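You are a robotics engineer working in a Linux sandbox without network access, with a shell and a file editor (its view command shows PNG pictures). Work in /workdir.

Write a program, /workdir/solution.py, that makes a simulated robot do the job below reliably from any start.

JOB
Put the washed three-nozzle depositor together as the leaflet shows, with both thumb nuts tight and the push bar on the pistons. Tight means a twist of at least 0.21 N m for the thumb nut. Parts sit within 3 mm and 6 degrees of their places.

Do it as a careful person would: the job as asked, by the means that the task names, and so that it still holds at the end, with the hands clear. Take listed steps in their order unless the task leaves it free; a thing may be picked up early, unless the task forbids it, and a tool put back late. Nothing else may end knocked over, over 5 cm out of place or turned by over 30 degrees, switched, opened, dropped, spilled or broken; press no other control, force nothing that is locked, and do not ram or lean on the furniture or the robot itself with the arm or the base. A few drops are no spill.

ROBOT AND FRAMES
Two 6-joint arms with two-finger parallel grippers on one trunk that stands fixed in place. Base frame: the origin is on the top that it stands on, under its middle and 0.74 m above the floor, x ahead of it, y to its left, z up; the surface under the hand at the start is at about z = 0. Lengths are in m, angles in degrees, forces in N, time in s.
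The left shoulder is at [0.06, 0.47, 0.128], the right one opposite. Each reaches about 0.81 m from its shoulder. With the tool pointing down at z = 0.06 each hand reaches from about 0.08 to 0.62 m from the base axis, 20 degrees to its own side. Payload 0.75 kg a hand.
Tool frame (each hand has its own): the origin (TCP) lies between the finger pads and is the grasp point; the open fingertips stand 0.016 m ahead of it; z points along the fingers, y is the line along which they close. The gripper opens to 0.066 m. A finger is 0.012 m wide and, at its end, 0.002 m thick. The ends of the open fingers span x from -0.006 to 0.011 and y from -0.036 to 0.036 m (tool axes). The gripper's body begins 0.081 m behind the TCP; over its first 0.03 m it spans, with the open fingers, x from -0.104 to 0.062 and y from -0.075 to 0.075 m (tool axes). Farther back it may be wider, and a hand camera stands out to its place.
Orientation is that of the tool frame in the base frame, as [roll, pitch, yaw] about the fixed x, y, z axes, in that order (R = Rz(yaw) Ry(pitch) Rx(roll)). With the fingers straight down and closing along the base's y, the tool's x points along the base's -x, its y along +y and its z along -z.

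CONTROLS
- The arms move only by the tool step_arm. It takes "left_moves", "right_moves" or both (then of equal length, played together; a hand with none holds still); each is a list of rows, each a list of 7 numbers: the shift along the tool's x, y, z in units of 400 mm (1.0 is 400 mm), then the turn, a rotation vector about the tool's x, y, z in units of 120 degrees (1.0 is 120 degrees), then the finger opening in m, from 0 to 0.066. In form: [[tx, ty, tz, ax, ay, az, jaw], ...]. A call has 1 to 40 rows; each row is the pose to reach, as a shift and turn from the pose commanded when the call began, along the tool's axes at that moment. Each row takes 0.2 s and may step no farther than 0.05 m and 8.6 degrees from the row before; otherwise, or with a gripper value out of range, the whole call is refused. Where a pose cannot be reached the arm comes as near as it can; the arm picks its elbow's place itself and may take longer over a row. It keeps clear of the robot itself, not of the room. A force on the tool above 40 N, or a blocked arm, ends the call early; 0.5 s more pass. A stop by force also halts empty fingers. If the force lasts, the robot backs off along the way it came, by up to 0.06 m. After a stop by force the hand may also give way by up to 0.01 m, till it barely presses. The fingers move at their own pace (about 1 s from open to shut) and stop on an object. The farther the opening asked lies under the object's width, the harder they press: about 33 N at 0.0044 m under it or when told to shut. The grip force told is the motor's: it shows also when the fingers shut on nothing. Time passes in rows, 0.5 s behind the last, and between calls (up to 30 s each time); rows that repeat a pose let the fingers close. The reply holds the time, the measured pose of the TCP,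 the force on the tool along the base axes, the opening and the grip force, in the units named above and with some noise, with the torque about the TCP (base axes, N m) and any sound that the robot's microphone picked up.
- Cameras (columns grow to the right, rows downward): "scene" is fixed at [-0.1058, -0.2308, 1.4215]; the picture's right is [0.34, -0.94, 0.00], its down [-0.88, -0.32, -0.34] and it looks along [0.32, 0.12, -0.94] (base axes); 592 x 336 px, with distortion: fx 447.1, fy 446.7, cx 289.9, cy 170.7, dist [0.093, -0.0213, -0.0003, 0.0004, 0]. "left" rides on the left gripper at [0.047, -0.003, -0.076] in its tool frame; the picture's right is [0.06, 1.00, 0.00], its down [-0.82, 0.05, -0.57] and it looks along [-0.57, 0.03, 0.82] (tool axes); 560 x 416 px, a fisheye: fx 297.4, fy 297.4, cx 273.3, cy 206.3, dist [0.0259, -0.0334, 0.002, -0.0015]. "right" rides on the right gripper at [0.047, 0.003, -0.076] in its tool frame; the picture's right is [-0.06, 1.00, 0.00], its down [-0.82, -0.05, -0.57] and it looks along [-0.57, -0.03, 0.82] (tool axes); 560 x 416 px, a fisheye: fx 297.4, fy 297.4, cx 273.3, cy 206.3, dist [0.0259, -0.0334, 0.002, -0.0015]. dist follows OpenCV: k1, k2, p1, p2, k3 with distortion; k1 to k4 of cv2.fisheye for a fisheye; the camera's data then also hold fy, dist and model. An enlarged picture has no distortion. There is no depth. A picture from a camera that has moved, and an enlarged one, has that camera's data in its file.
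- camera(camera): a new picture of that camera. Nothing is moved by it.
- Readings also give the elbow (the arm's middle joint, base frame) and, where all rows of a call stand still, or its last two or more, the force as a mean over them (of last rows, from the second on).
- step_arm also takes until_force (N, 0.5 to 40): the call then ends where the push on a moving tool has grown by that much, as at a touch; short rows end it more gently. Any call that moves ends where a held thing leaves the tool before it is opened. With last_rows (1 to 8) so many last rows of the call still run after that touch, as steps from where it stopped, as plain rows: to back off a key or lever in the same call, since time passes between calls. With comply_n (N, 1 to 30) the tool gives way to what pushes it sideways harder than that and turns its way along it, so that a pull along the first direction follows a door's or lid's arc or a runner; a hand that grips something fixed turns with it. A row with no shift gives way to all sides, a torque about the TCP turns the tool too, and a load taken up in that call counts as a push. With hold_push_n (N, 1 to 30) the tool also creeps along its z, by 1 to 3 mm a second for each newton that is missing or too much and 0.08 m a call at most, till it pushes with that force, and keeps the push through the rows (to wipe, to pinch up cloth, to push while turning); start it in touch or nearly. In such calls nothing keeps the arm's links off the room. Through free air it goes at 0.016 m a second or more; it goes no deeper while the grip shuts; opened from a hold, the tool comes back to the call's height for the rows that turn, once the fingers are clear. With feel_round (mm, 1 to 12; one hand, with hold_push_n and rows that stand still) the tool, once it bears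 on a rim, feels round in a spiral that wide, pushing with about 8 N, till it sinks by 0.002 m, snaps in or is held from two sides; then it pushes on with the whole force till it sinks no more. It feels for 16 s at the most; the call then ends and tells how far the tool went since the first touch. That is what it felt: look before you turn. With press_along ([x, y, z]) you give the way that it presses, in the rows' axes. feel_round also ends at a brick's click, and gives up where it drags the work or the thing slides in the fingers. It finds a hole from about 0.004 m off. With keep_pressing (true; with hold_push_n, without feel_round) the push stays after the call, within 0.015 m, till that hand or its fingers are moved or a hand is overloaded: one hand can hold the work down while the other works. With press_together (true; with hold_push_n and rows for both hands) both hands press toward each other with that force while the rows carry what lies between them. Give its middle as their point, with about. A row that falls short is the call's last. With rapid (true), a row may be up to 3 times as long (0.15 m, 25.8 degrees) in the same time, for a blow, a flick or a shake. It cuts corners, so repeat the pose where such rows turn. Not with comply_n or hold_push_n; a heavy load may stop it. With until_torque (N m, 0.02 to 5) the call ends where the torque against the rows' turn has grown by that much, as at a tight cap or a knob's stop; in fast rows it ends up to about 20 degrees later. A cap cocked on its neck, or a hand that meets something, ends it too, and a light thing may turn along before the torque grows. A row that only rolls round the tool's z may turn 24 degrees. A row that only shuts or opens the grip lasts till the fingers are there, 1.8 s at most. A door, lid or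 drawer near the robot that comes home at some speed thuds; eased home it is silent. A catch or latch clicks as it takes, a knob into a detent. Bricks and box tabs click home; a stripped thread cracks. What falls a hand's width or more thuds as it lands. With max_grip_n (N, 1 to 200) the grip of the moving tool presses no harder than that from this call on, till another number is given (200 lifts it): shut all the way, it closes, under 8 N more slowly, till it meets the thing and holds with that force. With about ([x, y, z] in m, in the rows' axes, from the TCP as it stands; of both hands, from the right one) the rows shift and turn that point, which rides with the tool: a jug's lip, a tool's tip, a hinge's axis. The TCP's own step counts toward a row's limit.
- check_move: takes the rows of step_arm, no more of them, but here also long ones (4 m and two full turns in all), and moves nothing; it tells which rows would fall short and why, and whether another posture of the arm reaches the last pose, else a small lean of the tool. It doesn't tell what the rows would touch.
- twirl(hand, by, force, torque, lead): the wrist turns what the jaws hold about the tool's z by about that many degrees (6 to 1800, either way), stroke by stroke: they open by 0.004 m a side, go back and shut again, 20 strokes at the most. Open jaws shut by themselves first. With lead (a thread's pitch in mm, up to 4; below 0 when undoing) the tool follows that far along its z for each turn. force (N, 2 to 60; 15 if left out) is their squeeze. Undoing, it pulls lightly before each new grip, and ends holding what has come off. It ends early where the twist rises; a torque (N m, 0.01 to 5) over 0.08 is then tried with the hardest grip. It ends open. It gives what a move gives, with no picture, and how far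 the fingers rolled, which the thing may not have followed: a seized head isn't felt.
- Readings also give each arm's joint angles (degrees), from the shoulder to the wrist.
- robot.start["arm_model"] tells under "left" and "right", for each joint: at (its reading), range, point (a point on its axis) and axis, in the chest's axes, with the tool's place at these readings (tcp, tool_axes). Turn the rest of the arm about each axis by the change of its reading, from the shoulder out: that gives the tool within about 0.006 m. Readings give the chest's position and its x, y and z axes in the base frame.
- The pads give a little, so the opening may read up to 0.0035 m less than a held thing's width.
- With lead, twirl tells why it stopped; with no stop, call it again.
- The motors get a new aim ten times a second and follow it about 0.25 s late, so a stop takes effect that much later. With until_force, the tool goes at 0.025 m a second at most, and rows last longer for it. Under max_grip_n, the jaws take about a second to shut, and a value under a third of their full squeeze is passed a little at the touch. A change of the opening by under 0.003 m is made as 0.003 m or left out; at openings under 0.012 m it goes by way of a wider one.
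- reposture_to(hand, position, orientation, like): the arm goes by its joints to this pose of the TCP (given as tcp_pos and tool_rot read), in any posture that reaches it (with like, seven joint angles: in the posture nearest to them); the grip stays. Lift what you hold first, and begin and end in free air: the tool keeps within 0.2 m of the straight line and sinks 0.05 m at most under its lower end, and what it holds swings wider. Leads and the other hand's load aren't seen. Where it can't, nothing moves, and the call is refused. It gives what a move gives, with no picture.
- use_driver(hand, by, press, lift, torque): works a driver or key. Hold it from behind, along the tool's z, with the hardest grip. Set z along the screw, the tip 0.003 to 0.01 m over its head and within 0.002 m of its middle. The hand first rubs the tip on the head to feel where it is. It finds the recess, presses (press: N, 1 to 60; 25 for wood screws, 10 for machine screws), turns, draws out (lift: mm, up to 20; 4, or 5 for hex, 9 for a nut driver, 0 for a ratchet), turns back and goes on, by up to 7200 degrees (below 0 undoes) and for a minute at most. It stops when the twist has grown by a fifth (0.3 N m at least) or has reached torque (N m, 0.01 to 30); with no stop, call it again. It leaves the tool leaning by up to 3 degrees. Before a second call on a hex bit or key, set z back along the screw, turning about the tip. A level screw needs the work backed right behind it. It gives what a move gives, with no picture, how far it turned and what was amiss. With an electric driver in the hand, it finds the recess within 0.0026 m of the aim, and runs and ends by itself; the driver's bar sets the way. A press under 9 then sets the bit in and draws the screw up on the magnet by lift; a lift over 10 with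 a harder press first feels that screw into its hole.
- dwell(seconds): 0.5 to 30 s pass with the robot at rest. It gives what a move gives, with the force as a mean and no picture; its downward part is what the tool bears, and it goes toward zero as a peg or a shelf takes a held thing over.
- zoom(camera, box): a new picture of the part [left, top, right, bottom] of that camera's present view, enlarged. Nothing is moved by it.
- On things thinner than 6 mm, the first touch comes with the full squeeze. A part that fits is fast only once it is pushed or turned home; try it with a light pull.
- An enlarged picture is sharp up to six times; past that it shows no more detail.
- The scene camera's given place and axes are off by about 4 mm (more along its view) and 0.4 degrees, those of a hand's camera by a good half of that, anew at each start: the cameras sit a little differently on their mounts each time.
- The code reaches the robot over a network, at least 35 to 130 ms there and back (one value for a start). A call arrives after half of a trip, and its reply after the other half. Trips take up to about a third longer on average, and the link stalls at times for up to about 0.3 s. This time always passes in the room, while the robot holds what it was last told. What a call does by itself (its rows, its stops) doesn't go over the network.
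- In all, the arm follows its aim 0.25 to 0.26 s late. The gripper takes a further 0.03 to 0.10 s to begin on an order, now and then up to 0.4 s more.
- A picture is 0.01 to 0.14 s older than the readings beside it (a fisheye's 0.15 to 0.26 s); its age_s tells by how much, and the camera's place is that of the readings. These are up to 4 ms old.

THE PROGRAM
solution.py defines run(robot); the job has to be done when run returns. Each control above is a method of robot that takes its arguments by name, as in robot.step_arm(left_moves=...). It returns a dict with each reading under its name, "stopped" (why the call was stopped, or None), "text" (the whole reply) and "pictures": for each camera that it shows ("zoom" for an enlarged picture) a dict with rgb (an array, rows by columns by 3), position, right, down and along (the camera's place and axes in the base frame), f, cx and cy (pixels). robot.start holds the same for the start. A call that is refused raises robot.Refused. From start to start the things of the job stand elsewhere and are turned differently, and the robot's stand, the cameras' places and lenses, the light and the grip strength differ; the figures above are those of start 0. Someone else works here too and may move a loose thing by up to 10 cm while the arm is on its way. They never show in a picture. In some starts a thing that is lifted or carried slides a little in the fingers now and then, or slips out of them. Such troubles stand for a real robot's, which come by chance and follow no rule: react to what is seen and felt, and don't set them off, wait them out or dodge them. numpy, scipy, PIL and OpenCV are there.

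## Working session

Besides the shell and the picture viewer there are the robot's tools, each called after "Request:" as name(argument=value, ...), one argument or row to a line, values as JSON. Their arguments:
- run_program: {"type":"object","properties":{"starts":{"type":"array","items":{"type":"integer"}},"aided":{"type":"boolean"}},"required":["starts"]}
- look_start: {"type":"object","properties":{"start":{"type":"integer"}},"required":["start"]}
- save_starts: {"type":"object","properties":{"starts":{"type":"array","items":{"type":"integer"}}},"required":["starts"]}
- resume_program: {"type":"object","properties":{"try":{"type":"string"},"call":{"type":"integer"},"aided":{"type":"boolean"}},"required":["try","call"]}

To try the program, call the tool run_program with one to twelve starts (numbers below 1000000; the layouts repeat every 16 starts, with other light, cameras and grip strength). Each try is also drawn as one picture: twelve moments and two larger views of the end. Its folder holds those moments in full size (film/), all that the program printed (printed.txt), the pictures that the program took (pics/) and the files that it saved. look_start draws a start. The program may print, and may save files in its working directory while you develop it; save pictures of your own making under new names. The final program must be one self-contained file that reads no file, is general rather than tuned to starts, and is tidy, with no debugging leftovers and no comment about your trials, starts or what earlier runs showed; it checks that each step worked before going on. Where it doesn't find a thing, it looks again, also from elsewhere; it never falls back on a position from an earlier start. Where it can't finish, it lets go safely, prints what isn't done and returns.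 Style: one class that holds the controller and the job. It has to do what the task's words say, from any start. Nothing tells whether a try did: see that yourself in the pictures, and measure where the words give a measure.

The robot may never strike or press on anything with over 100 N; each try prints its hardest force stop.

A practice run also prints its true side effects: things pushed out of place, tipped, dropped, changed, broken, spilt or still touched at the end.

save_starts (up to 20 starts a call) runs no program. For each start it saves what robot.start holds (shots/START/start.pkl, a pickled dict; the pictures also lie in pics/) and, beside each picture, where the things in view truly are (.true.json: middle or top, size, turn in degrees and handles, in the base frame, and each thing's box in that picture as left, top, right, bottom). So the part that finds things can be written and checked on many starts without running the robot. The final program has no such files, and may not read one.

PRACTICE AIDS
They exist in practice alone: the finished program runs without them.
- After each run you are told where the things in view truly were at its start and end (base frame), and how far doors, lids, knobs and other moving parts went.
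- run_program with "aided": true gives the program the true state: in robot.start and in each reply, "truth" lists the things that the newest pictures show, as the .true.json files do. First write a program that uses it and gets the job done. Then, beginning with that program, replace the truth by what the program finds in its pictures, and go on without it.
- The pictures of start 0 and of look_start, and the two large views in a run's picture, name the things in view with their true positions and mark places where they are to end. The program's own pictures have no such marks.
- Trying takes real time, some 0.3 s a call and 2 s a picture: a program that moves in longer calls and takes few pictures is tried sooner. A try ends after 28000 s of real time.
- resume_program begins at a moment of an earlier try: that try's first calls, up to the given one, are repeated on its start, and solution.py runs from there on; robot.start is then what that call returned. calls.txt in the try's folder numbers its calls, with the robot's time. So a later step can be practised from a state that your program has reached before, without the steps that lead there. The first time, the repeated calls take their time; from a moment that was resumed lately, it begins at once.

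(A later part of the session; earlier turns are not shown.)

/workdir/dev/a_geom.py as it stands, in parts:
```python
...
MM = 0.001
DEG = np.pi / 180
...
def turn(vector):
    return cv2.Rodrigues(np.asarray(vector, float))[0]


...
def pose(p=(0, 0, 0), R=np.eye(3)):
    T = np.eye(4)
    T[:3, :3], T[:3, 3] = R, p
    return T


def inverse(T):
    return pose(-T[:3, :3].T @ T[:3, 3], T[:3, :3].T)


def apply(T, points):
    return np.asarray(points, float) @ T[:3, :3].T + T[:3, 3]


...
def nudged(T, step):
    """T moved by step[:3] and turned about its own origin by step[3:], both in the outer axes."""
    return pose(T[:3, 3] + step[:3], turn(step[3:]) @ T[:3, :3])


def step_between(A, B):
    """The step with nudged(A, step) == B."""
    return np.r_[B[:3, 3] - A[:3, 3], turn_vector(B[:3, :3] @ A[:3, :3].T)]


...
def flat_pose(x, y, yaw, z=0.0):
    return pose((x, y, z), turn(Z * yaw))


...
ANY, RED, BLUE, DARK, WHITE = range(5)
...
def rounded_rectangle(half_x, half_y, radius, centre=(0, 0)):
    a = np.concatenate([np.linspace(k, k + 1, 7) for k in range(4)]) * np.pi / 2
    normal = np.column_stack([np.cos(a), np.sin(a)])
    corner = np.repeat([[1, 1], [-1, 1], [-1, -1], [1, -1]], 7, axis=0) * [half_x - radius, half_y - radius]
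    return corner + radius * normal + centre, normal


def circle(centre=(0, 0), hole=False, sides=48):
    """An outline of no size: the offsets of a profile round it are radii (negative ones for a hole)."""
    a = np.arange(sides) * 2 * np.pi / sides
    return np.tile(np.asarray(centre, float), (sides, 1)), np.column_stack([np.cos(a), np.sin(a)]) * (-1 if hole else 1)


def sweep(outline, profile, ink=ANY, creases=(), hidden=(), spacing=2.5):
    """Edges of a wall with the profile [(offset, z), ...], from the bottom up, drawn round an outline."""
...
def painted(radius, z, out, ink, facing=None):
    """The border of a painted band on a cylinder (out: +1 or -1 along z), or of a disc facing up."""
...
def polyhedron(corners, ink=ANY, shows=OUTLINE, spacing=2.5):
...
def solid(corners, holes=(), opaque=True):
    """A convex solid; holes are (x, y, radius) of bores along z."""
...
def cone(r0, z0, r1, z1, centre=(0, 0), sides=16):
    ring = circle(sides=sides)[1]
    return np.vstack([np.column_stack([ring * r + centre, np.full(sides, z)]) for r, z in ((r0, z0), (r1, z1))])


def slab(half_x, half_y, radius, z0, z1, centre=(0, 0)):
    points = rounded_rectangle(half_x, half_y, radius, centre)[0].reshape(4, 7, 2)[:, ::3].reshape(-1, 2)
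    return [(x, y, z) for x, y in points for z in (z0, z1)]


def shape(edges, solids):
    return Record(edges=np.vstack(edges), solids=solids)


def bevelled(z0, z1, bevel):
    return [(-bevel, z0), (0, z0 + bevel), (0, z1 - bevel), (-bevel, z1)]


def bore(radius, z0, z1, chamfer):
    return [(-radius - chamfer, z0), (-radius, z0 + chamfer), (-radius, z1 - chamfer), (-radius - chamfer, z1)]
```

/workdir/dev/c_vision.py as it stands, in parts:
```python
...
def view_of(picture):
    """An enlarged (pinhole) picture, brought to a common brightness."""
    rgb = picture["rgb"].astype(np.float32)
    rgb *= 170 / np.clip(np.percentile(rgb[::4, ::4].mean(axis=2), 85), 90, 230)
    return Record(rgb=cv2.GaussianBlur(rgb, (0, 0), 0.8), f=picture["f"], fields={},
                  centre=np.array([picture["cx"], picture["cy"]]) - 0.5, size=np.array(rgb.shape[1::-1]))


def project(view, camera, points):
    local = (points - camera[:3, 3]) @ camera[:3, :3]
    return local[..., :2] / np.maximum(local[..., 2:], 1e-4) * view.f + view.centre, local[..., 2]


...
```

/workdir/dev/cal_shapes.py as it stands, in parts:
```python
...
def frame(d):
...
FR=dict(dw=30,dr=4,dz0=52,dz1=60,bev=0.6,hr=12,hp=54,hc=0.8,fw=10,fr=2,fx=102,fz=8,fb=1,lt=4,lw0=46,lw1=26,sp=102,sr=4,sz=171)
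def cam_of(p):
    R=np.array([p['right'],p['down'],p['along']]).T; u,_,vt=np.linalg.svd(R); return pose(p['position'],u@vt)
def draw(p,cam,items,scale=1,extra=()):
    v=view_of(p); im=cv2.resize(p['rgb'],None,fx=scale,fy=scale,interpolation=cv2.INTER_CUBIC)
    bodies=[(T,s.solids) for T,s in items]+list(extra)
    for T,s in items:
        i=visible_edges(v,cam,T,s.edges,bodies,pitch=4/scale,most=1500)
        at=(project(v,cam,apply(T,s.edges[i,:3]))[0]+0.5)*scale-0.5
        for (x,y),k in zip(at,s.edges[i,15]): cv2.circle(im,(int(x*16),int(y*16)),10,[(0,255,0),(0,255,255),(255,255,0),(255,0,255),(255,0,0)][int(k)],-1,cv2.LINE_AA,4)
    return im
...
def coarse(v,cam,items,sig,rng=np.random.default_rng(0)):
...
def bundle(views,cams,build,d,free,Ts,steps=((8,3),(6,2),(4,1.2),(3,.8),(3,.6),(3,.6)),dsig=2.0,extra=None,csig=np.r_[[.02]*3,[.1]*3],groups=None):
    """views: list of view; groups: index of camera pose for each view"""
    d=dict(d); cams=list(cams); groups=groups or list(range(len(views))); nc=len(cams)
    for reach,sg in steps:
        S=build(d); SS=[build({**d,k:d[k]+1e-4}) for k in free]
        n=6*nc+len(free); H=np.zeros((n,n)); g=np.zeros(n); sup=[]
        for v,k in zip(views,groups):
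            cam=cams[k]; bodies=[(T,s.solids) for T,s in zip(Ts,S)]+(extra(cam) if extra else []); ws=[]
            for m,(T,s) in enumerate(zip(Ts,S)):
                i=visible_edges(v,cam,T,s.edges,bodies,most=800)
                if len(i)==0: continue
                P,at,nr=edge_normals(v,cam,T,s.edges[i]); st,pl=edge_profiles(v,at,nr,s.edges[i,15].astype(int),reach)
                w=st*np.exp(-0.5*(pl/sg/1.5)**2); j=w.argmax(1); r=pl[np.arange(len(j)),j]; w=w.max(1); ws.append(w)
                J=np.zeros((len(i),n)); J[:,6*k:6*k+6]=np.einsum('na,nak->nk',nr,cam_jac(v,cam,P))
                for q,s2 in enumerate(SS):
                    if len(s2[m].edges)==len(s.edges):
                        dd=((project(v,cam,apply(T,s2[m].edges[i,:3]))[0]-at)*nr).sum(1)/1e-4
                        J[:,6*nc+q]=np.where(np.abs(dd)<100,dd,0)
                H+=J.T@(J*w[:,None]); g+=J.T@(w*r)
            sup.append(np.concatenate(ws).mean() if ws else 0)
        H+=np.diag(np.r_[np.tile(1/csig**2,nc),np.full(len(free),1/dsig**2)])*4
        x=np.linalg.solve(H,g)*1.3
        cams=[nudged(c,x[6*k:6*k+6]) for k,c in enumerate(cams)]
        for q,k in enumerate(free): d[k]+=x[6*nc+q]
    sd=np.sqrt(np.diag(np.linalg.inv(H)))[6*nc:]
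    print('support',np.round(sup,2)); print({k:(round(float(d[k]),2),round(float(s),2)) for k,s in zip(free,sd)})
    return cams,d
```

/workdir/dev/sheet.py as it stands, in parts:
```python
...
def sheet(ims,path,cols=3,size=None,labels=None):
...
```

View /workdir/pics/s.png

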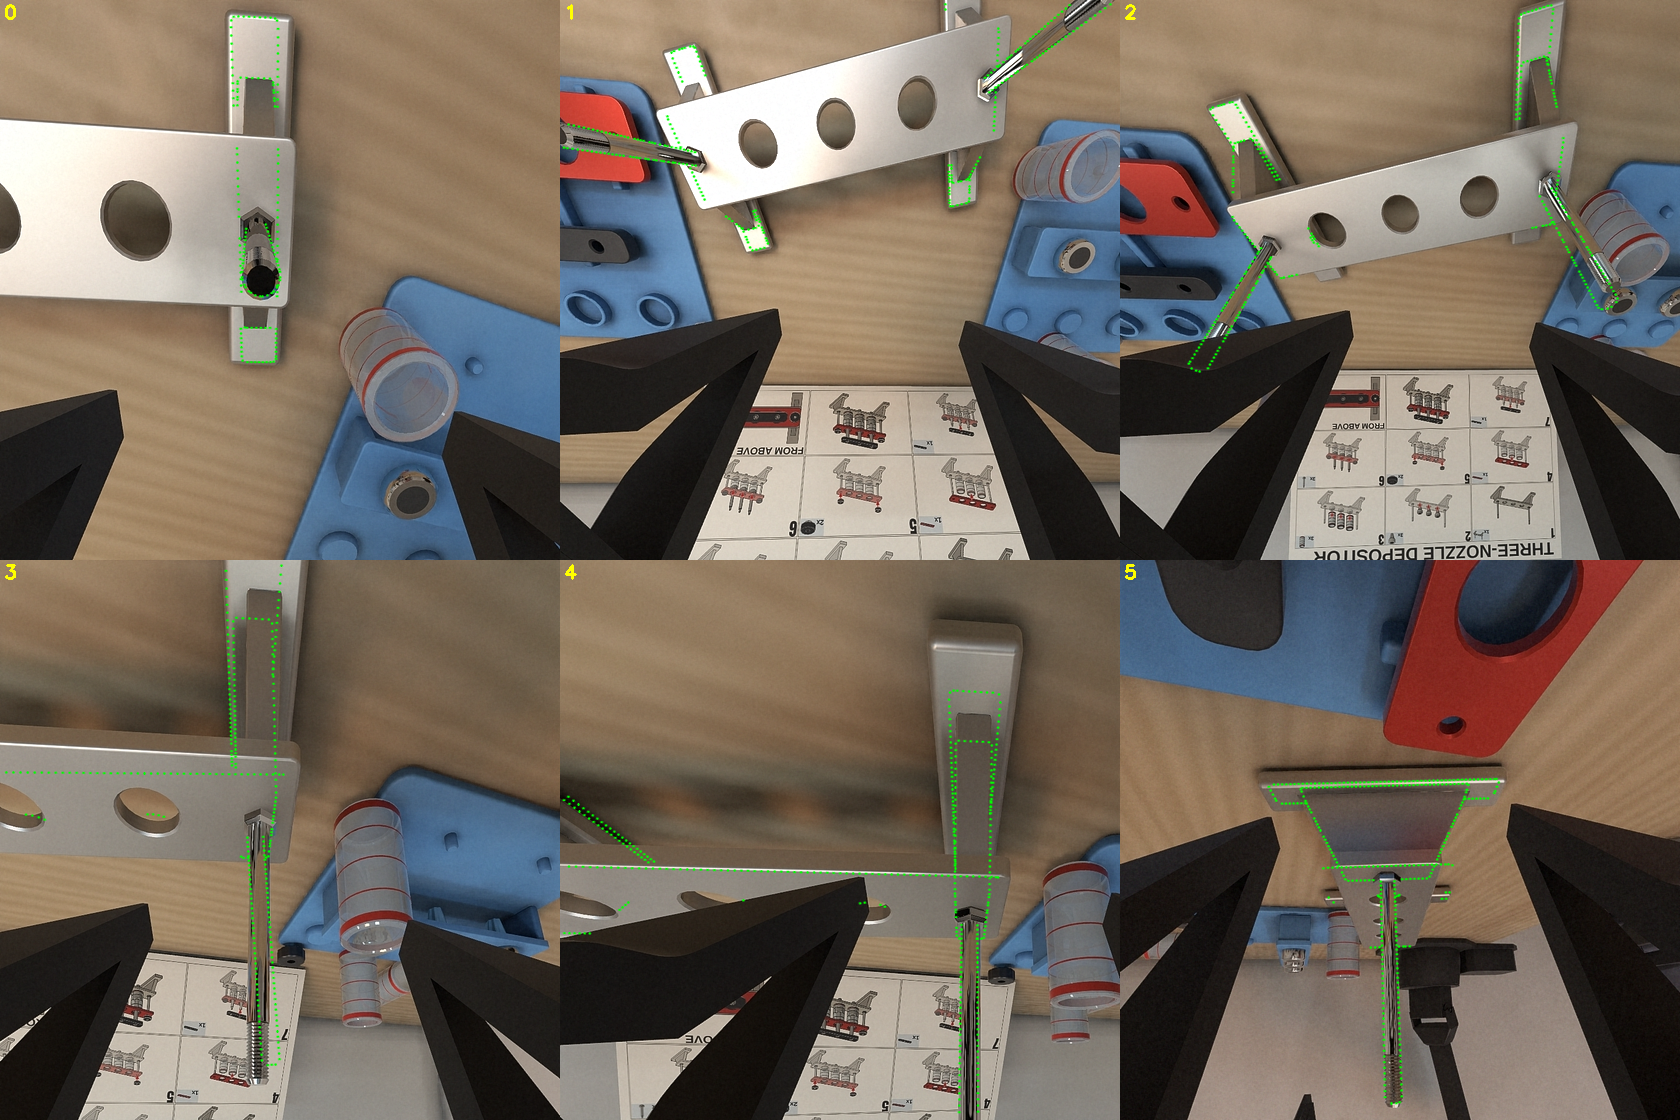

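```bash
cd /workdir/dev; cat > cal2.py <<'E'
from cal_shapes import *
import pickle; from scipy.optimize import least_squares
L=pickle.load(open('/workdir/runs/005_start2/log.pkl','rb'))
T=flat_pose(0.253,0.025,-76*DEG)
pts={1:[('116,-dw,dz1',70,127),('-116,-dw,dz1',431,157),('-116,dw,dz1',405,247),('116,dw,dz1',97,230),('hp,0,dz1',176,189),('0,0,dz1',258,194),('-hp,0,dz1',337,199),('sp,0,dz1+4',103,185),('-sp,0,dz1+4',399,205),('-sp,0,171',513,225),
 ('fx+fw,-70,fz',91,60),('fx-fw,-70,fz',129,62),('fx+fw,70,fz',136,270),('-fx+fw,-70,fz',385,89),('-fx-fw,-70,fz',416,91),('-fx-fw,70,fz',368,281)],
 9:[('-sp,0,171',259,522),('-sp,0,th',258,461),('-sp,0,dz1+4',261,258),('-hp,0,dz1',147,250),('-116,-dw,dz1',301,199),('-116,-dw,dz0',300,184),('-116,dw,dz1',289,304),('-fx+lt,-lw0,fz',247,29),('-fx-lt,-lw0,fz',281,29)],
 12:[('-fx+fw,-70,fz',369,85),('-fx-fw,-70,fz',463,89),('-fx+fw,-70,0',373,60),('-fx-fw,-70,0',461,64),('-fx+lt,-lw0,fz',397,153),('-fx-lt,-lw0,fz',431,154),('-116,-dw,dz1',451,315),('-116,-dw,dz0',450,298),('-sp,0,dz1+4',411,354)],
 25:[('fx+fw,70,0',143,211),('fx+fw,-70,0',383,206),('fx+fw,70,fz',138,223),('fx+fw,-70,fz',385,218),('fx+lt,lw0,fz',181,233),('fx+lt,-lw0,fz',349,230),('116,dw,dz0',211,294),('116,-dw,dz0',321,291),('116,dw,dz1',210,306),('116,-dw,dz1',323,303),('sp,0,171',275,547),('sp,0,dz1+4',269,318)]}
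d0=dict(dw=29,dz0=50,dz1=58,hp=55,sp=102,fx=104,fw=12,fz=8,lt=5,lw0=50,th=150)
vs={i:view_of(L[i]) for i in pts}
def res(x):
    d=dict(zip(d0,x)); r=[]
    for k,i in enumerate(pts):
        s=x[len(d0)+6*k:][:6]; c=nudged(cam_of(L[i]),s)
        P=np.array([eval(a,{},d) for a,_,_ in pts[i]],float)*MM
        r+=[(project(vs[i],c,apply(T,P))[0]-[p[1:] for p in pts[i]]).ravel(), s/np.r_[[.02]*3,[.1]*3]]
    return np.concatenate(r)
s=least_squares(res,np.r_[list(d0.values()),np.zeros(24)],loss='soft_l1',x_scale='jac')
print(dict(zip(d0,s.x.round(1).tolist()))); print(np.abs(s.fun).mean(),np.abs(s.fun).max())
cams={}
for k,i in enumerate(pts):
    p=L[i]; c=nudged(cam_of(p),s.x[len(d0)+6*k:][:6]); cams[i]=c
    c0=cam_of(p); tcp=pose(p['read'][p['cam']+'_tcp_pos']); E=c@inverse(c0); e=step_between(tcp,E@tcp); print(p['cam'],p['tag'],np.round(e[:3]*1e3,1),np.round(e[3:]/DEG,2))
pickle.dump(cams,open('/tmp/c2.pkl','wb'))
E
python3 cal2.py
```

```text
{'dw': 28.4, 'dz0': 54.6, 'dz1': 61.3, 'hp': 55.8, 'sp': 102.4, 'fx': 102.4, 'fw': 13.4, 'fz': 9.9, 'lt': 5.8, 'lw0': 48.7, 'th': 150.1}
0.7716577655918861 7.1790957000338835
left top [ 7.7  7.8 -3.5] [ 2.77  1.16 -0.4 ]
left side [12.1  9.6  2.6] [ 2.78 -0.29  0.86]
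left side2 [3.6 5.7 2.8] [ 4.45 -4.78  1.08]
right end [0.  0.2 4.4] [-2.75 -0.45  3.94]
```

```bash
cd /workdir/dev; sed -i 's/x=np.linalg.solve(H,g)\*1.3/x=np.linalg.solve(H,g)/' cal_shapes.py; cat > cal1.py <<'E'
from cal_shapes import *
import pickle; from sheet import sheet
L=pickle.load(open('/workdir/runs/005_start2/log.pkl','rb')); L4=pickle.load(open('/workdir/runs/004_start2/log.pkl','rb'))
ps=[L[i] for i in (1,3,6)]+[L4[1],L4[3]]+[L[i] for i in (9,12,25)]
T=flat_pose(0.253,0.025,-76*DEG)
d={**FR,'fw':13.5,'fx':102.3,'lt':6,'lw0':49,'dw':28.3,'hp':56,'dz0':54.6,'dz1':61.3,'fz':10,'sp':102.3,'lw1':25,'hr':12.5,'dr':4,'fb':1.5,'fr':2.5}
views=[view_of(p) for p in ps]
free=[k for k in d if k not in('bev','fb','fr','hc','dr')]
S=frame(d); c2=pickle.load(open('/tmp/c2.pkl','rb'))
cams=[coarse(v,cam_of(p),[(T,S)],np.r_[[.006]*3,[3*DEG]*3]) for v,p in zip(views[:5],ps)]+[c2[9],c2[12],c2[25]]
ps+=[L[4],L[7],L[10]]; views=[view_of(p) for p in ps]; groups=list(range(8))+[1,2,5]
cams,d=bundle(views[:8],cams,lambda d:[frame(d)],d,[],[T],steps=((6,2),(6,2),(4,1.2),(4,1.2)))
cams,d=bundle(views,cams,lambda d:[frame(d)],d,free,[T],steps=((6,2),(6,2),(4,1.2),(4,1.2))+((3,.8),)*8,dsig=0.5,groups=groups)
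cams,d=bundle(views,cams,lambda d:[frame(d)],d,free+['hc','dr'],[T],steps=((3,.6),)*10,dsig=0.5,groups=groups)
S=frame(d)
pickle.dump((cams,d),open('/tmp/c1.pkl','wb'))
for p,c in zip(ps,cams):
    c0=cam_of(p); tcp=pose(p['read'][p['cam']+'_tcp_pos']); E=c@inverse(c0); s=step_between(tcp,E@tcp); print(p['cam'],p['tag'],np.round(s[:3]*1e3,1),np.round(s[3:]/DEG,2))
sheet([draw(ps[k],cams[groups[k]],[(T,S)]) for k in (1,5,6,7,8,9)],'/workdir/pics/s.png',3)
E
time python3 cal1.py
```

```text
support [0.81 0.74 0.8  0.82 0.7  0.7  0.33 0.63]
{}
support [0.76 0.71 0.76 0.78 0.63 0.73 0.34 0.61 0.53 0.56 0.45]
{'dw': (28.47, 0.02), 'dz0': (52.74, 0.11), 'dz1': (61.7, 0.1), 'hr': (12.58, 0.01), 'hp': (56.15, 0.03), 'fw': (13.29, 0.03), 'fx': (102.51, 0.04), 'fz': (11.18, 0.1), 'lt': (5.89, 0.04), 'lw0': (50.11, 0.05), 'lw1': (26.37, 0.16), 'sp': (102.34, 0.05), 'sr': (3.84, 0.01), 'sz': (170.77, 0.15)}
support [0.75 0.7  0.72 0.75 0.64 0.67 0.32 0.59 0.48 0.58 0.45]
{'dw': (28.45, 0.02), 'dz0': (52.38, 0.11), 'dz1': (61.72, 0.1), 'hr': (13.27, 0.02), 'hp': (56.14, 0.03), 'fw': (13.29, 0.03), 'fx': (102.57, 0.04), 'fz': (11.09, 0.11), 'lt': (5.91, 0.05), 'lw0': (50.11, 0.06), 'lw1': (26.64, 0.16), 'sp': (102.24, 0.05), 'sr': (3.9, 0.01), 'sz': (171.02, 0.15), 'hc': (0.01, 0.03), 'dr': (3.54, 0.17)}
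left top [ 6.7  7.7 -3.7] [ 2.89  0.77 -0.44]
left top2 [ 7.2  8.8 -2.7] [ 2.63  0.62 -0.39]
left stud [ 7.2  7.7 -3. ] [ 2.42  1.1  -0.61]
left frame [ 5.7  6.9 -1.2] [ 2.58  0.81 -0.45]
left frame2 [ 8.9  8.  -3.6] [3.09 0.07 0.47]
left side [12.3  9.6  1.4] [ 2.75 -0.5   1.06]
left side2 [ 7.4  8.7 -4.1] [ 3.94 -5.69  0.41]
right end [-0.5 -1.9  0.3] [-0.57  0.03  3.69]
real	0m6.484s
user	0m10.176s
sys	0m0.301s
```

View /workdir/pics/s.png

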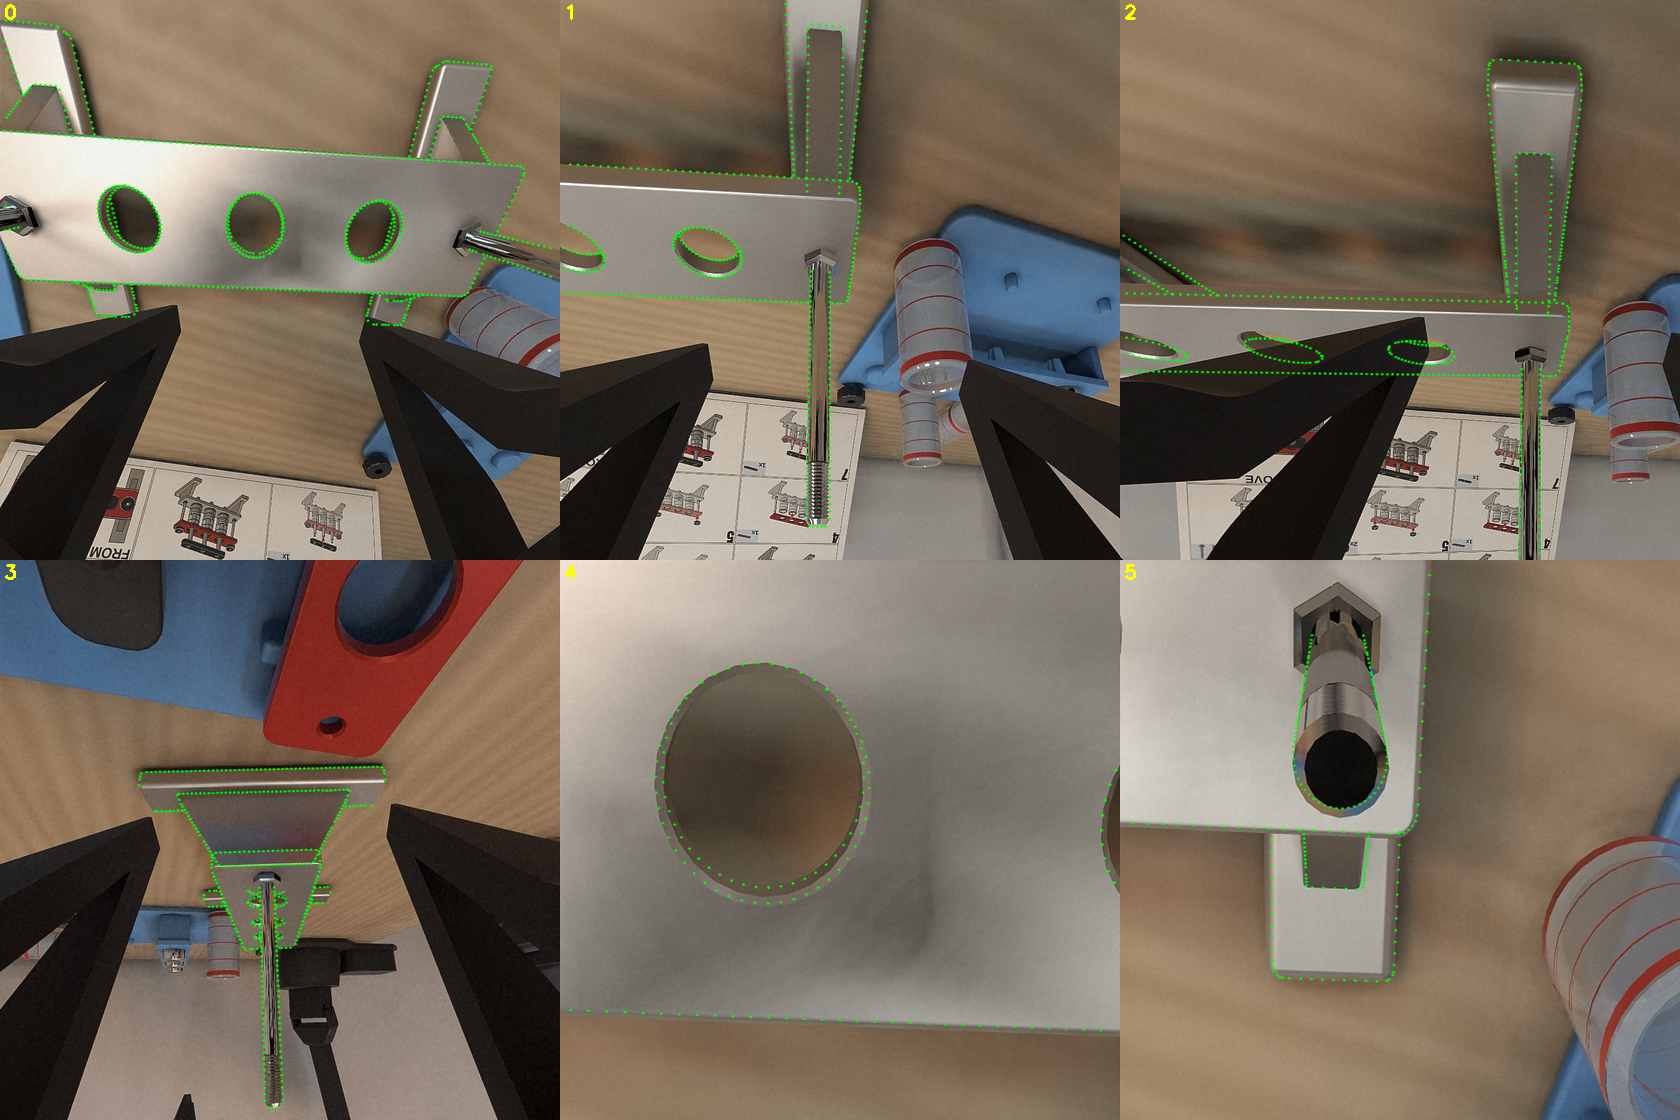

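```bash
cd /workdir/dev; cat > cal3.py <<'E'
from cal_shapes import *
import pickle
L=pickle.load(open('/workdir/runs/005_start2/log.pkl','rb'))
for a,b in ((3,4),(6,7),(9,10),(27,28),(30,31),(33,34),(33,35)):
    A,B=L[a],L[b]; k=A['f']/B['f']
    # warp A into B's frame, assuming pixel centres at integer coordinates
    M=np.array([[k,0,A['cx']-k*B['cx']],[0,k,A['cy']-k*B['cy']]])
    g=lambda p:cv2.cvtColor(p['rgb'],cv2.COLOR_RGB2GRAY).astype(np.float32)
    W=cv2.warpAffine(g(A),M,(560,560),flags=cv2.INTER_CUBIC|cv2.WARP_INVERSE_MAP,borderMode=cv2.BORDER_REPLICATE)
    Bb=cv2.GaussianBlur(g(B),(0,0),0.6/k)
    mask=cv2.erode(cv2.warpAffine(np.ones((560,560),np.uint8),M,(560,560),flags=cv2.WARP_INVERSE_MAP),np.ones((15,15)))
    cc,w=cv2.findTransformECC(Bb,W,np.eye(2,3,dtype=np.float32),cv2.MOTION_TRANSLATION,(3,100,1e-6),mask,5)
    print(a,b,round(k,3),round(cc,3),'shift in A px',(w[:,2]*k).round(2),'expected if centres at +0.5:',round(0.5*k-0.5,2))
E
python3 cal3.py
cat >> cal_shapes.py <<'E'
def frame(d):
    e=[sweep(rounded_rectangle(116,d['dw'],d['dr']),bevelled(d['dz0'],d['dz1'],d['bev']))]
    holes=[(x,0,d['hr']) for x in(-d['hp'],0,d['hp'])]
    s=[solid(slab(116,d['dw'],d['dr'],d['dz0'],d['dz1']),holes)]
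    for x,_,r in holes: e.append(sweep(circle((x,0),True,24),[(-r,d['hz0']),(-r,d['dz1']-d['hh']),(-d['hR'],d['dz1'])],creases=(2,)))
    for g in(-1,1):
        e.append(sweep(rounded_rectangle(d['fw'],70,d['fr'],(g*d['fx'],0)),bevelled(0,d['fz'],d['fb'])))
        s.append(solid(slab(d['fw'],70,d['fr'],0,d['fz'],(g*d['fx'],0))))
        leg=[(g*d['fx']+a*d['lt'],b*w,z) for a in(-1,1) for b in(-1,1) for w,z in((d['lw0'],d['fz']),(d['lw1'],d['dz0']))]
        e.append(polyhedron(leg)); s.append(solid(leg))
        e.append(sweep(circle((g*d['sp'],0)),[(d['sr'],d['dz1']+5),(d['sr'],d['sz']-d['sc']),(d['sr']-1,d['sz'])],hidden=(0,)))
        s.append(solid(cone(4,d['dz1'],4,d['sz'],(g*d['sp'],0)))); s.append(solid(cone(7.5,d['dz1'],7.5,d['dz1']+5,(g*d['sp'],0))))
    return shape(e,s)
def plate(d):
    holes=[(x,0,d['phr']) for x in(-d['php'],0,d['php'])]+[(x,0,d['psr']) for x in(-d['psp'],d['psp'])]
    e=[sweep(rounded_rectangle(116,26,d['pr']),bevelled(-4,4,0.5),RED)]
    for (x,_,r),c in zip(holes,[d['phc']]*3+[d['psc']]*2): e.append(sweep(circle((x,0),True,24),bore(r,-4,4,c),RED,creases=(3,)))
    return shape(e,[solid(slab(116,26,d['pr'],-4,4),holes)])
def bar(d):
    holes=[(x,0,d['bhr']) for x in(-d['bhp'],0,d['bhp'])]
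    e=[sweep(rounded_rectangle(82,14,d['br']),bevelled(-7,7,0.8),DARK)]
    for x,_,r in holes: e.append(sweep(circle((x,0),True,24),bore(r,-7,7,d['bhc']),DARK,creases=(2,3)))
    return shape(e,[solid(slab(82,14,d['br'],-7,7),holes)])
def pdrainer(d):
    e=[sweep(rounded_rectangle(125,110,d['qr']),bevelled(0,8,1),BLUE)]
    for x in(-d['qp'],0,d['qp']): e.append(sweep(circle((x,d['qy']),False,24),[(d['qR'],8),(d['qR'],d['qz'])],hidden=(0,),creases=(1,)))
    return shape(e,[solid(slab(125,110,d['qr'],0,8))]+[solid(cone(d['qR'],8,d['qR'],d['qz'],(x,d['qy']))) for x in(-d['qp'],0,d['qp'])])
E
cat > cal1.py <<'E'
from cal_shapes import *
import pickle; from sheet import sheet
L=pickle.load(open('/workdir/runs/005_start2/log.pkl','rb')); L4=pickle.load(open('/workdir/runs/004_start2/log.pkl','rb'))
def err(ps,cams):
  for p,c in zip(ps,cams):
    c0=cam_of(p); tcp=pose(p['read'][p['cam']+'_tcp_pos']); E=c@inverse(c0); s=step_between(tcp,E@tcp); print(p['cam'],p['tag'],np.round(s[:3]*1e3,1),np.round(s[3:]/DEG,2))
ps=[L[i] for i in (1,3,6)]+[L4[1],L4[3]]+[L[i] for i in (9,12,25,4,7,10)]
T=flat_pose(0.253,0.025,-76*DEG)
cams,d=pickle.load(open('/tmp/c1.pkl','rb'))
d.update(dz0=54,hz0=54,hr=12.4,hR=13.4,hh=1,sc=1.5,fz=10,dw=28.2)
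views=[view_of(p) for p in ps]; groups=list(range(8))+[1,2,5]
cams[6]=coarse(views[6],cams[5]@inverse(cam_of(ps[5]))@cam_of(ps[6]),[(T,frame(d))],np.r_[[.002]*3,[0.7*DEG]*3])
free=[k for k in d if k not in('bev','fb','fr','hc','dr','hh')]
cams,d=bundle(views,cams,lambda d:[frame(d)],d,[],[T],steps=((4,1.2),(4,1.2),(3,.8),(3,.8)),groups=groups)
cams,d=bundle(views,cams,lambda d:[frame(d)],d,free,[T],steps=((4,1.2),)*3+((3,.7),)*12,dsig=0.5,groups=groups)
err(ps,cams)
ps=[L4[14],L4[17],L[27],L[30],L[28],L[31]]; groups=[0,1,2,3,2,3]; views=[view_of(p) for p in ps]
d=dict(phr=16.5,php=56,psr=4.7,psp=102,pr=8,phc=1,psc=1.5,bhr=4.5,bhp=56,br=10,bhc=1.5,qr=10,qp=62,qy=72,qR=19,qz=16)
Ts=[flat_pose(0.268,-0.25,-90*DEG,0.024),flat_pose(0.344,-0.25,-90*DEG,0.027),flat_pose(0.34,-0.25,-90*DEG)]
B=lambda d:[plate(d),bar(d),pdrainer(d)]
cams=[coarse(v,cam_of(p),list(zip(Ts,B(d))),np.r_[[.006]*3,[3*DEG]*3]) for v,p in zip(views[:4],ps)]
cams,d=bundle(views,cams,B,d,[],Ts,steps=((6,2),(4,1.2),(4,1.2)),groups=groups)
cams,d=bundle(views,cams,B,d,['qp','qy','qR','qr','pr','br'],Ts,steps=((8,3),)*4,dsig=0.5,groups=groups)
cams,d=bundle(views,cams,B,d,list(d),Ts,steps=((5,1.5),)*4+((3,.7),)*8,dsig=0.5,groups=groups)
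err(ps,cams)
sheet([draw(p,cams[g],list(zip(Ts,B(d)))) for p,g in zip(ps,groups)],'/workdir/pics/s.png',3)
E
python3 cal1.py
```

```text
3 4 0.269 0.996 shift in A px [-0.52 -0.74] expected if centres at +0.5: -0.37
6 7 0.396 0.985 shift in A px [ 1.12 -0.11] expected if centres at +0.5: -0.3
9 10 0.287 0.947 shift in A px [-0.43 -1.02] expected if centres at +0.5: -0.36
27 28 0.386 0.993 shift in A px [ 0.08 -0.88] expected if centres at +0.5: -0.31
30 31 0.302 0.991 shift in A px [-0.77  1.63] expected if centres at +0.5: -0.35
33 34 0.315 0.995 shift in A px [-1.04 -0.6 ] expected if centres at +0.5: -0.34
33 35 0.305 0.989 shift in A px [-1.52 -0.24] expected if centres at +0.5: -0.35
support [0.74 0.67 0.71 0.77 0.62 0.64 0.46 0.59 0.6  0.64 0.52]
{}
support [0.75 0.71 0.74 0.76 0.64 0.7  0.47 0.65 0.45 0.57 0.48]
{'dw': (28.46, 0.02), 'dz0': (52.78, 0.11), 'dz1': (61.88, 0.1), 'hr': (13.26, 0.03), 'hp': (56.14, 0.04), 'fw': (13.21, 0.03), 'fx': (102.53, 0.04), 'fz': (11.69, 0.12), 'lt': (5.92, 0.04), 'lw0': (50.01, 0.06), 'lw1': (26.49, 0.16), 'sp': (102.39, 0.05), 'sr': (3.92, 0.01), 'sz': (171.07, 0.15), 'hz0': (52.5, 0.13), 'hR': (13.27, 0.02), 'sc': (1.91, 0.22)}
left top [ 6.7  7.7 -3.4] [ 2.87  0.76 -0.44]
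left top2 [ 7.1  8.9 -2.4] [ 2.59  0.6  -0.4 ]
left stud [ 6.9  7.9 -2.8] [ 2.35  1.   -0.58]
left frame [ 5.7  7.2 -1. ] [ 2.52  0.84 -0.44]
left frame2 [ 8.7  7.9 -3.2] [3.12 0.01 0.47]
left side [12.8 10.2  1.5] [ 2.58 -0.4   0.83]
left side2 [ 9.3  8.6 -4.2] [ 3.05 -0.61  1.09]
right end [-0.1 -3.3  1.4] [-0.52 -0.02  3.68]
support [0.65 0.78 0.57 0.58 0.53 0.18]
{}
support [0.78 0.86 0.69 0.68 0.69 0.66]
{'qp': (65.55, 0.07), 'qy': (71.99, 0.06), 'qR': (17.55, 0.04), 'qr': (12.36, 0.21), 'pr': (7.8, 0.18), 'br': (11.05, 0.12)}
support [0.66 0.75 0.51 0.46 0.57 0.35]
{'phr': (16.16, 0.03), 'php': (56.07, 0.03), 'psr': (4.98, 0.09), 'psp': (102.26, 0.06), 'pr': (7.64, 0.19), 'phc': (1.06, 0.03), 'psc': (1.0, 0.1), 'bhr': (4.64, 0.02), 'bhp': (56.16, 0.05), 'br': (10.12, 0.13), 'bhc': (1.53, 0.03), 'qr': (12.45, 0.21), 'qp': (66.19, 0.1), 'qy': (70.36, 0.12), 'qR': (17.22, 0.05), 'qz': (18.38, 0.15)}
right right [ 0.5 -2.7  0.4] [-1.44  0.98  2.53]
right right2 [ 2.4 -3.5 -0.3] [-1.55  0.94  2.53]
right plate [ 2.3 -2.9  0.8] [-1.35  0.75  2.74]
right bar [ 1.4 -2.5 -0.3] [-1.17  1.45  2.74]
```

View /workdir/pics/s.png

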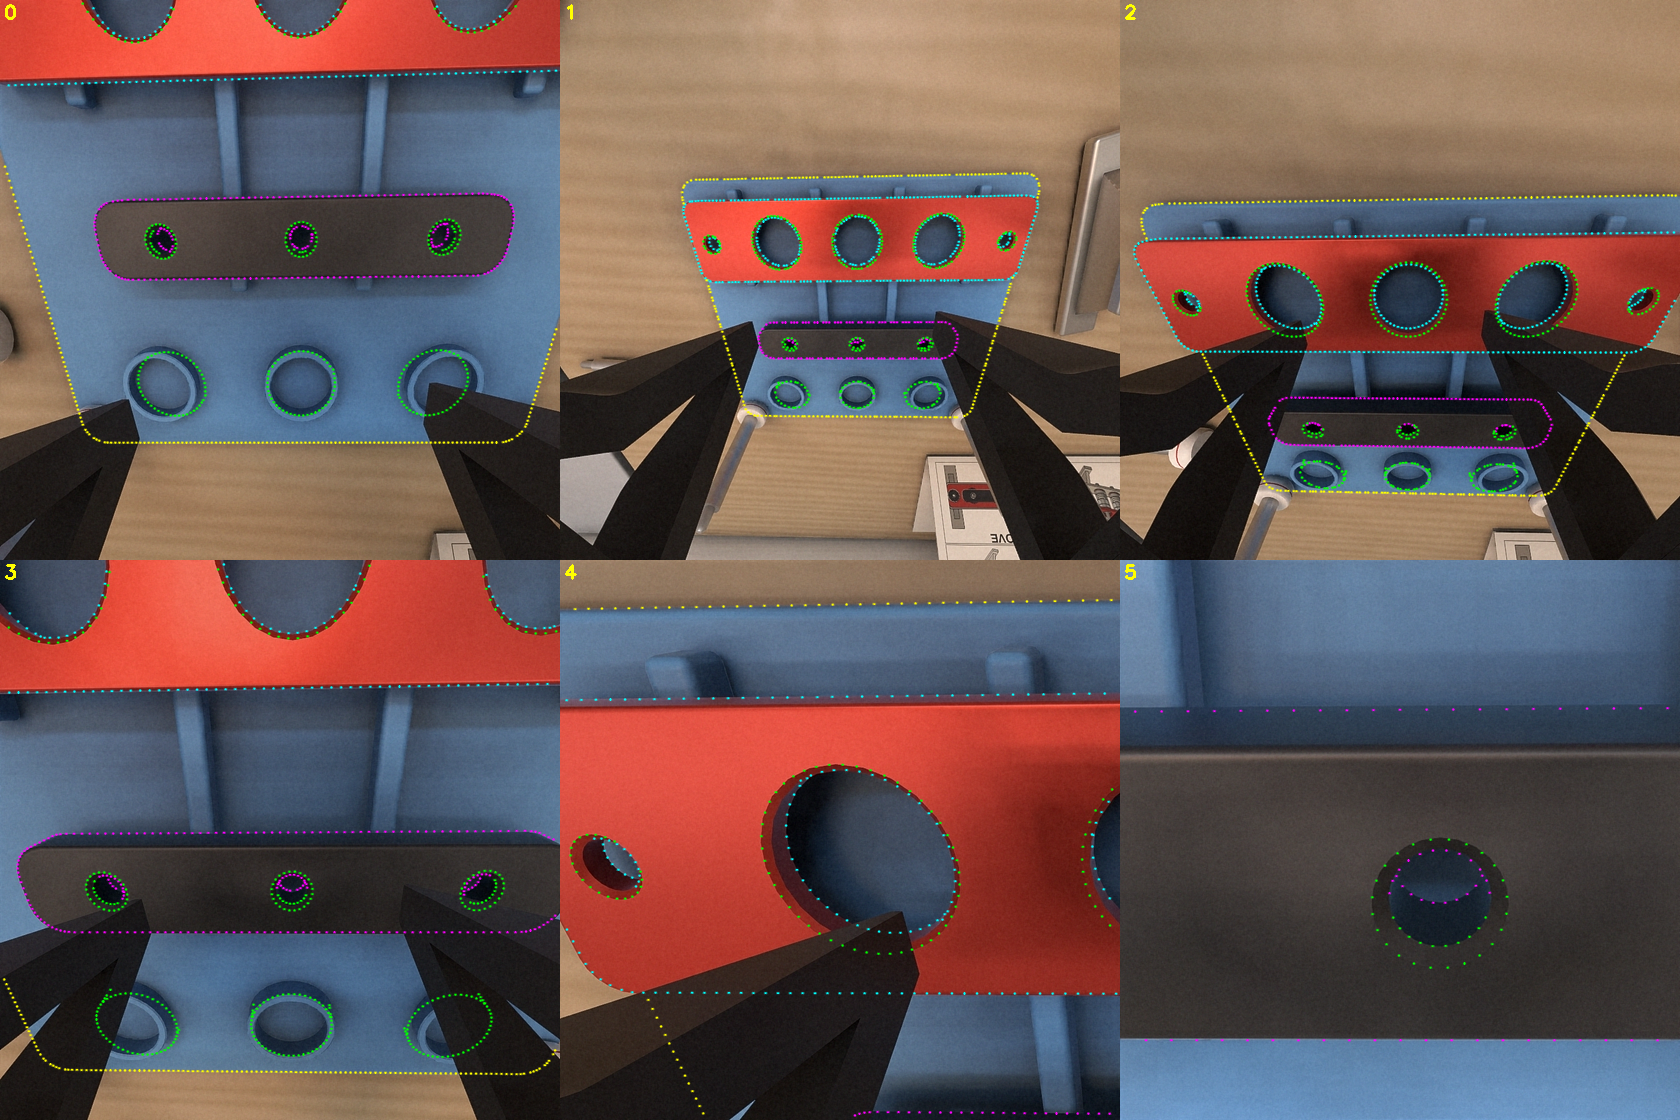

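```bash
cd /workdir/dev
cat >> cal_shapes.py <<'E'
def moved(S,T):
    e=S.edges.copy(); e[:,:3]=apply(T,e[:,:3])
    for k in(3,6,9,12): e[:,k:k+3]=e[:,k:k+3]@T[:3,:3].T
    return Record(edges=e,solids=[solid(apply(T,s.corners)/MM) for s in S.solids])
def bdrainer(d):
    e=[sweep(rounded_rectangle(100,110,12),bevelled(0,8,1),BLUE), sweep(rounded_rectangle(d['kx'],d['ky'],d['kr'],(0,d['kc'])),bevelled(d['kz'],48,0.7),ANY)]
    s=[solid(slab(100,110,12,0,8)),solid(slab(d['kx'],d['ky'],d['kr'],d['kz'],48,(0,d['kc'])))]
    for x in(-67,0,67): e.append(sweep(circle((x,68),False,24),[(d['gR'],8),(d['gR'],d['gz']-3),(d['gr'],d['gz'])],hidden=(0,),creases=(2,))); s.append(solid(cone(d['gR'],8,d['gR'],d['gz'],(x,68))))
    return shape(e,s)
def nozzle(d):
    e=[sweep(circle(),[(d['nt'],0),(d['nc'],30)],hidden=(1,)),sweep(circle(),[(15,30),(15,44-d['nh']),(d['nr'],44)],creases=(2,)),painted(d['nd'],44,1,ANY,Z)]
    return shape(e,[solid(cone(15,30,15,44-d['nh'])),solid(cone(15,44-d['nh'],d['nr'],44)),solid(cone(d['nt'],0,d['nc'],30))])
def barrel(d):
    e=[sweep(circle(),[(20-d['ac'],-40),(20,-40+d['ac']),(20,40-d['ac']),(20-d['ac'],40)])]
    for g in(-1,1):
        e+=[painted(d['ar'],g*d['a0'],-g,RED),painted(d['ar'],g*d['a1'],g,RED),painted(d['ai'],g*40,1,ANY,g*Z)]
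    for z in(-d['ap'],0,d['ap']): e+=[painted(d['ar'],z+g*d['aw'],g,RED) for g in(-1,1)]
    return shape(e,[solid(cone(19,-40,19,40))])
def piston(d):
    e=[sweep(circle(),[(15-d['tb'],0),(15,d['tB']),(15,d['th']-d['tc']),(15-d['tc'],d['th'])],WHITE),sweep(circle(),[(d['tr'],d['th']),(d['tr'],d['ts'])],hidden=(0,),creases=(1,)),
       sweep(circle(),[(d['tt'],d['ts']),(d['tt'],d['tk']),(d['te'],132)],hidden=(0,)),painted(15,d['t0'],-1,RED),painted(15,d['t1'],1,RED)]
    return shape(e,[solid(cone(15,1,15,d['th'])),solid(cone(d['tr'],d['th'],d['tr'],d['ts'])),solid(cone(3.5,d['ts'],3.5,130))])
def nut(d):
    e=[sweep(circle(),bevelled(d['uz'],17,1.0)+np.array([d['ur'],0]),DARK),sweep(circle(),[(d['uh'],0),(d['uh'],d['uz'])],DARK,hidden=(1,)),sweep(circle(hole=True),[(-d['ui'],0),(-d['ui'],17)],creases=(1,),hidden=(0,1))]
    return shape(e,[solid(cone(d['ur'],d['uz'],d['ur'],17)),solid(cone(d['uh'],0,d['uh'],d['uz']))])
def err(ps,cams):
  for p,c in zip(ps,cams):
    c0=cam_of(p); tcp=pose(p['read'][p['cam']+'_tcp_pos']); E=c@inverse(c0); s=step_between(tcp,E@tcp); print(p['cam'],p['tag'],np.round(s[:3]*1e3,1),np.round(s[3:]/DEG,2))
def guess(p,e):
    tcp=pose(p['read'][p['cam']+'_tcp_pos']); return nudged(tcp,np.r_[np.array(e[:3])*MM,np.array(e[3:])*DEG])@inverse(tcp)@cam_of(p)
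def tilted(c,yaw,tilt): return pose(c,turn(Z*yaw*DEG)@turn(X*tilt*DEG))
E
cat > cal4.py <<'E'
from cal_shapes import *
import pickle; from sheet import sheet
L=pickle.load(open('/workdir/runs/005_start2/log.pkl','rb')); L4=pickle.load(open('/workdir/runs/004_start2/log.pkl','rb'))
ps=[L[14],L[19],L[21],L[23],L4[6],L4[10],L4[8],L4[5]]; groups=[0,1,2,3,4,5,4,4]; views=[view_of(p) for p in ps]
d=dict(kx=92,ky=23,kr=3,kc=-12,kz=42,gR=13,gr=11,gz=18,nt=5,nc=11.5,nh=3,nr=13.3,nd=9.3,ac=1,ar=20,a0=33,a1=38,ai=17,ap=20,aw=0.4,npi=61.7,bx=0,by=0,bw=0,cx=0,cy=0)
D=flat_pose(0.34,0.3,-90*DEG)
def B(d): return [moved(bdrainer(d),D)]+[moved(nozzle(d),D@pose((g*d['npi']*MM,-0.012,0.018))) for g in(-1,0,1)]+[moved(barrel(d),tilted((0.502+d['bx']*MM,0.367+d['by']*MM,0.0195),-91+d['bw'],90)),moved(barrel(d),pose((0.442+d['cx']*MM,0.292+d['cy']*MM,0.048))),moved(barrel(d),pose((0.268,0.202,0.048)))]
Ts=[np.eye(4)]*7
cams=[coarse(v,guess(p,[5,8,-3,2.6,0.5,0]),list(zip(Ts,B(d))),np.r_[[.003]*3,[1*DEG]*3]) for v,p in zip(views[:6],ps)]
cams,d=bundle(views,cams,B,d,['kx','ky','gR','gr','bx','by','bw','cx','cy'],Ts,steps=((10,4),)*3+((6,2),)*3,groups=groups,dsig=.5,csig=np.r_[[.002]*3,[.01]*3])
cams,d=bundle(views,cams,B,d,[k for k in d if k not in('kr','ar')],Ts,steps=((6,2),)*4+((3,.8),)*6,dsig=0.5,groups=groups,csig=np.r_[[.002]*3,[.01]*3])
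err(ps,cams)
sheet([draw(p,cams[g],list(zip(Ts,B(d)))) for p,g in zip(ps[:6],groups)],'/workdir/pics/s.png',3)
E
python3 cal4.py
```

```text
support [0.69 0.76 0.74 0.83 0.77 0.71 0.82 0.68]
{'kx': (95.0, 0.09), 'ky': (21.33, 0.02), 'gR': (12.12, 0.06), 'gr': (12.47, 0.02), 'bx': (0.15, 0.04), 'by': (0.46, 0.05), 'bw': (0.27, 0.03), 'cx': (0.44, 0.02), 'cy': (-0.25, 0.03)}
support [0.59 0.67 0.74 0.77 0.66 0.73 0.7  0.77]
{'kx': (95.12, 0.09), 'ky': (21.07, 0.02), 'kc': (-12.17, 0.02), 'kz': (41.61, 0.05), 'gR': (11.87, 0.08), 'gr': (12.51, 0.02), 'gz': (16.16, 0.05), 'nt': (5.42, 0.06), 'nc': (11.62, 0.14), 'nh': (3.91, 0.07), 'nr': (12.96, 0.01), 'nd': (9.0, 0.01), 'ac': (0.84, 0.04), 'a0': (33.17, 0.02), 'a1': (38.19, 0.03), 'ai': (16.53, 0.03), 'ap': (20.1, 0.02), 'aw': (0.61, 0.01), 'npi': (61.68, 0.05), 'bx': (-0.09, 0.05), 'by': (0.45, 0.05), 'bw': (0.36, 0.04), 'cx': (0.02, 0.03), 'cy': (-0.2, 0.03)}
left drainer [ 2.9  4.4 -0.7] [ 1.21  1.87 -0.28]
left nut2 [10.5 10.8 -0.2] [ 2.88 -0.58  0.61]
left nozzle [ 2.4  5.3 -0.1] [ 1.44  2.09 -0.12]
left barrel [0.4 3.9 1.1] [ 0.37  2.44 -0.18]
left left [2.3 3.7 0.3] [ 1.07  2.01 -0.04]
left left2 [ 6.1  8.1 -3. ] [2.63 1.11 0.38]
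```

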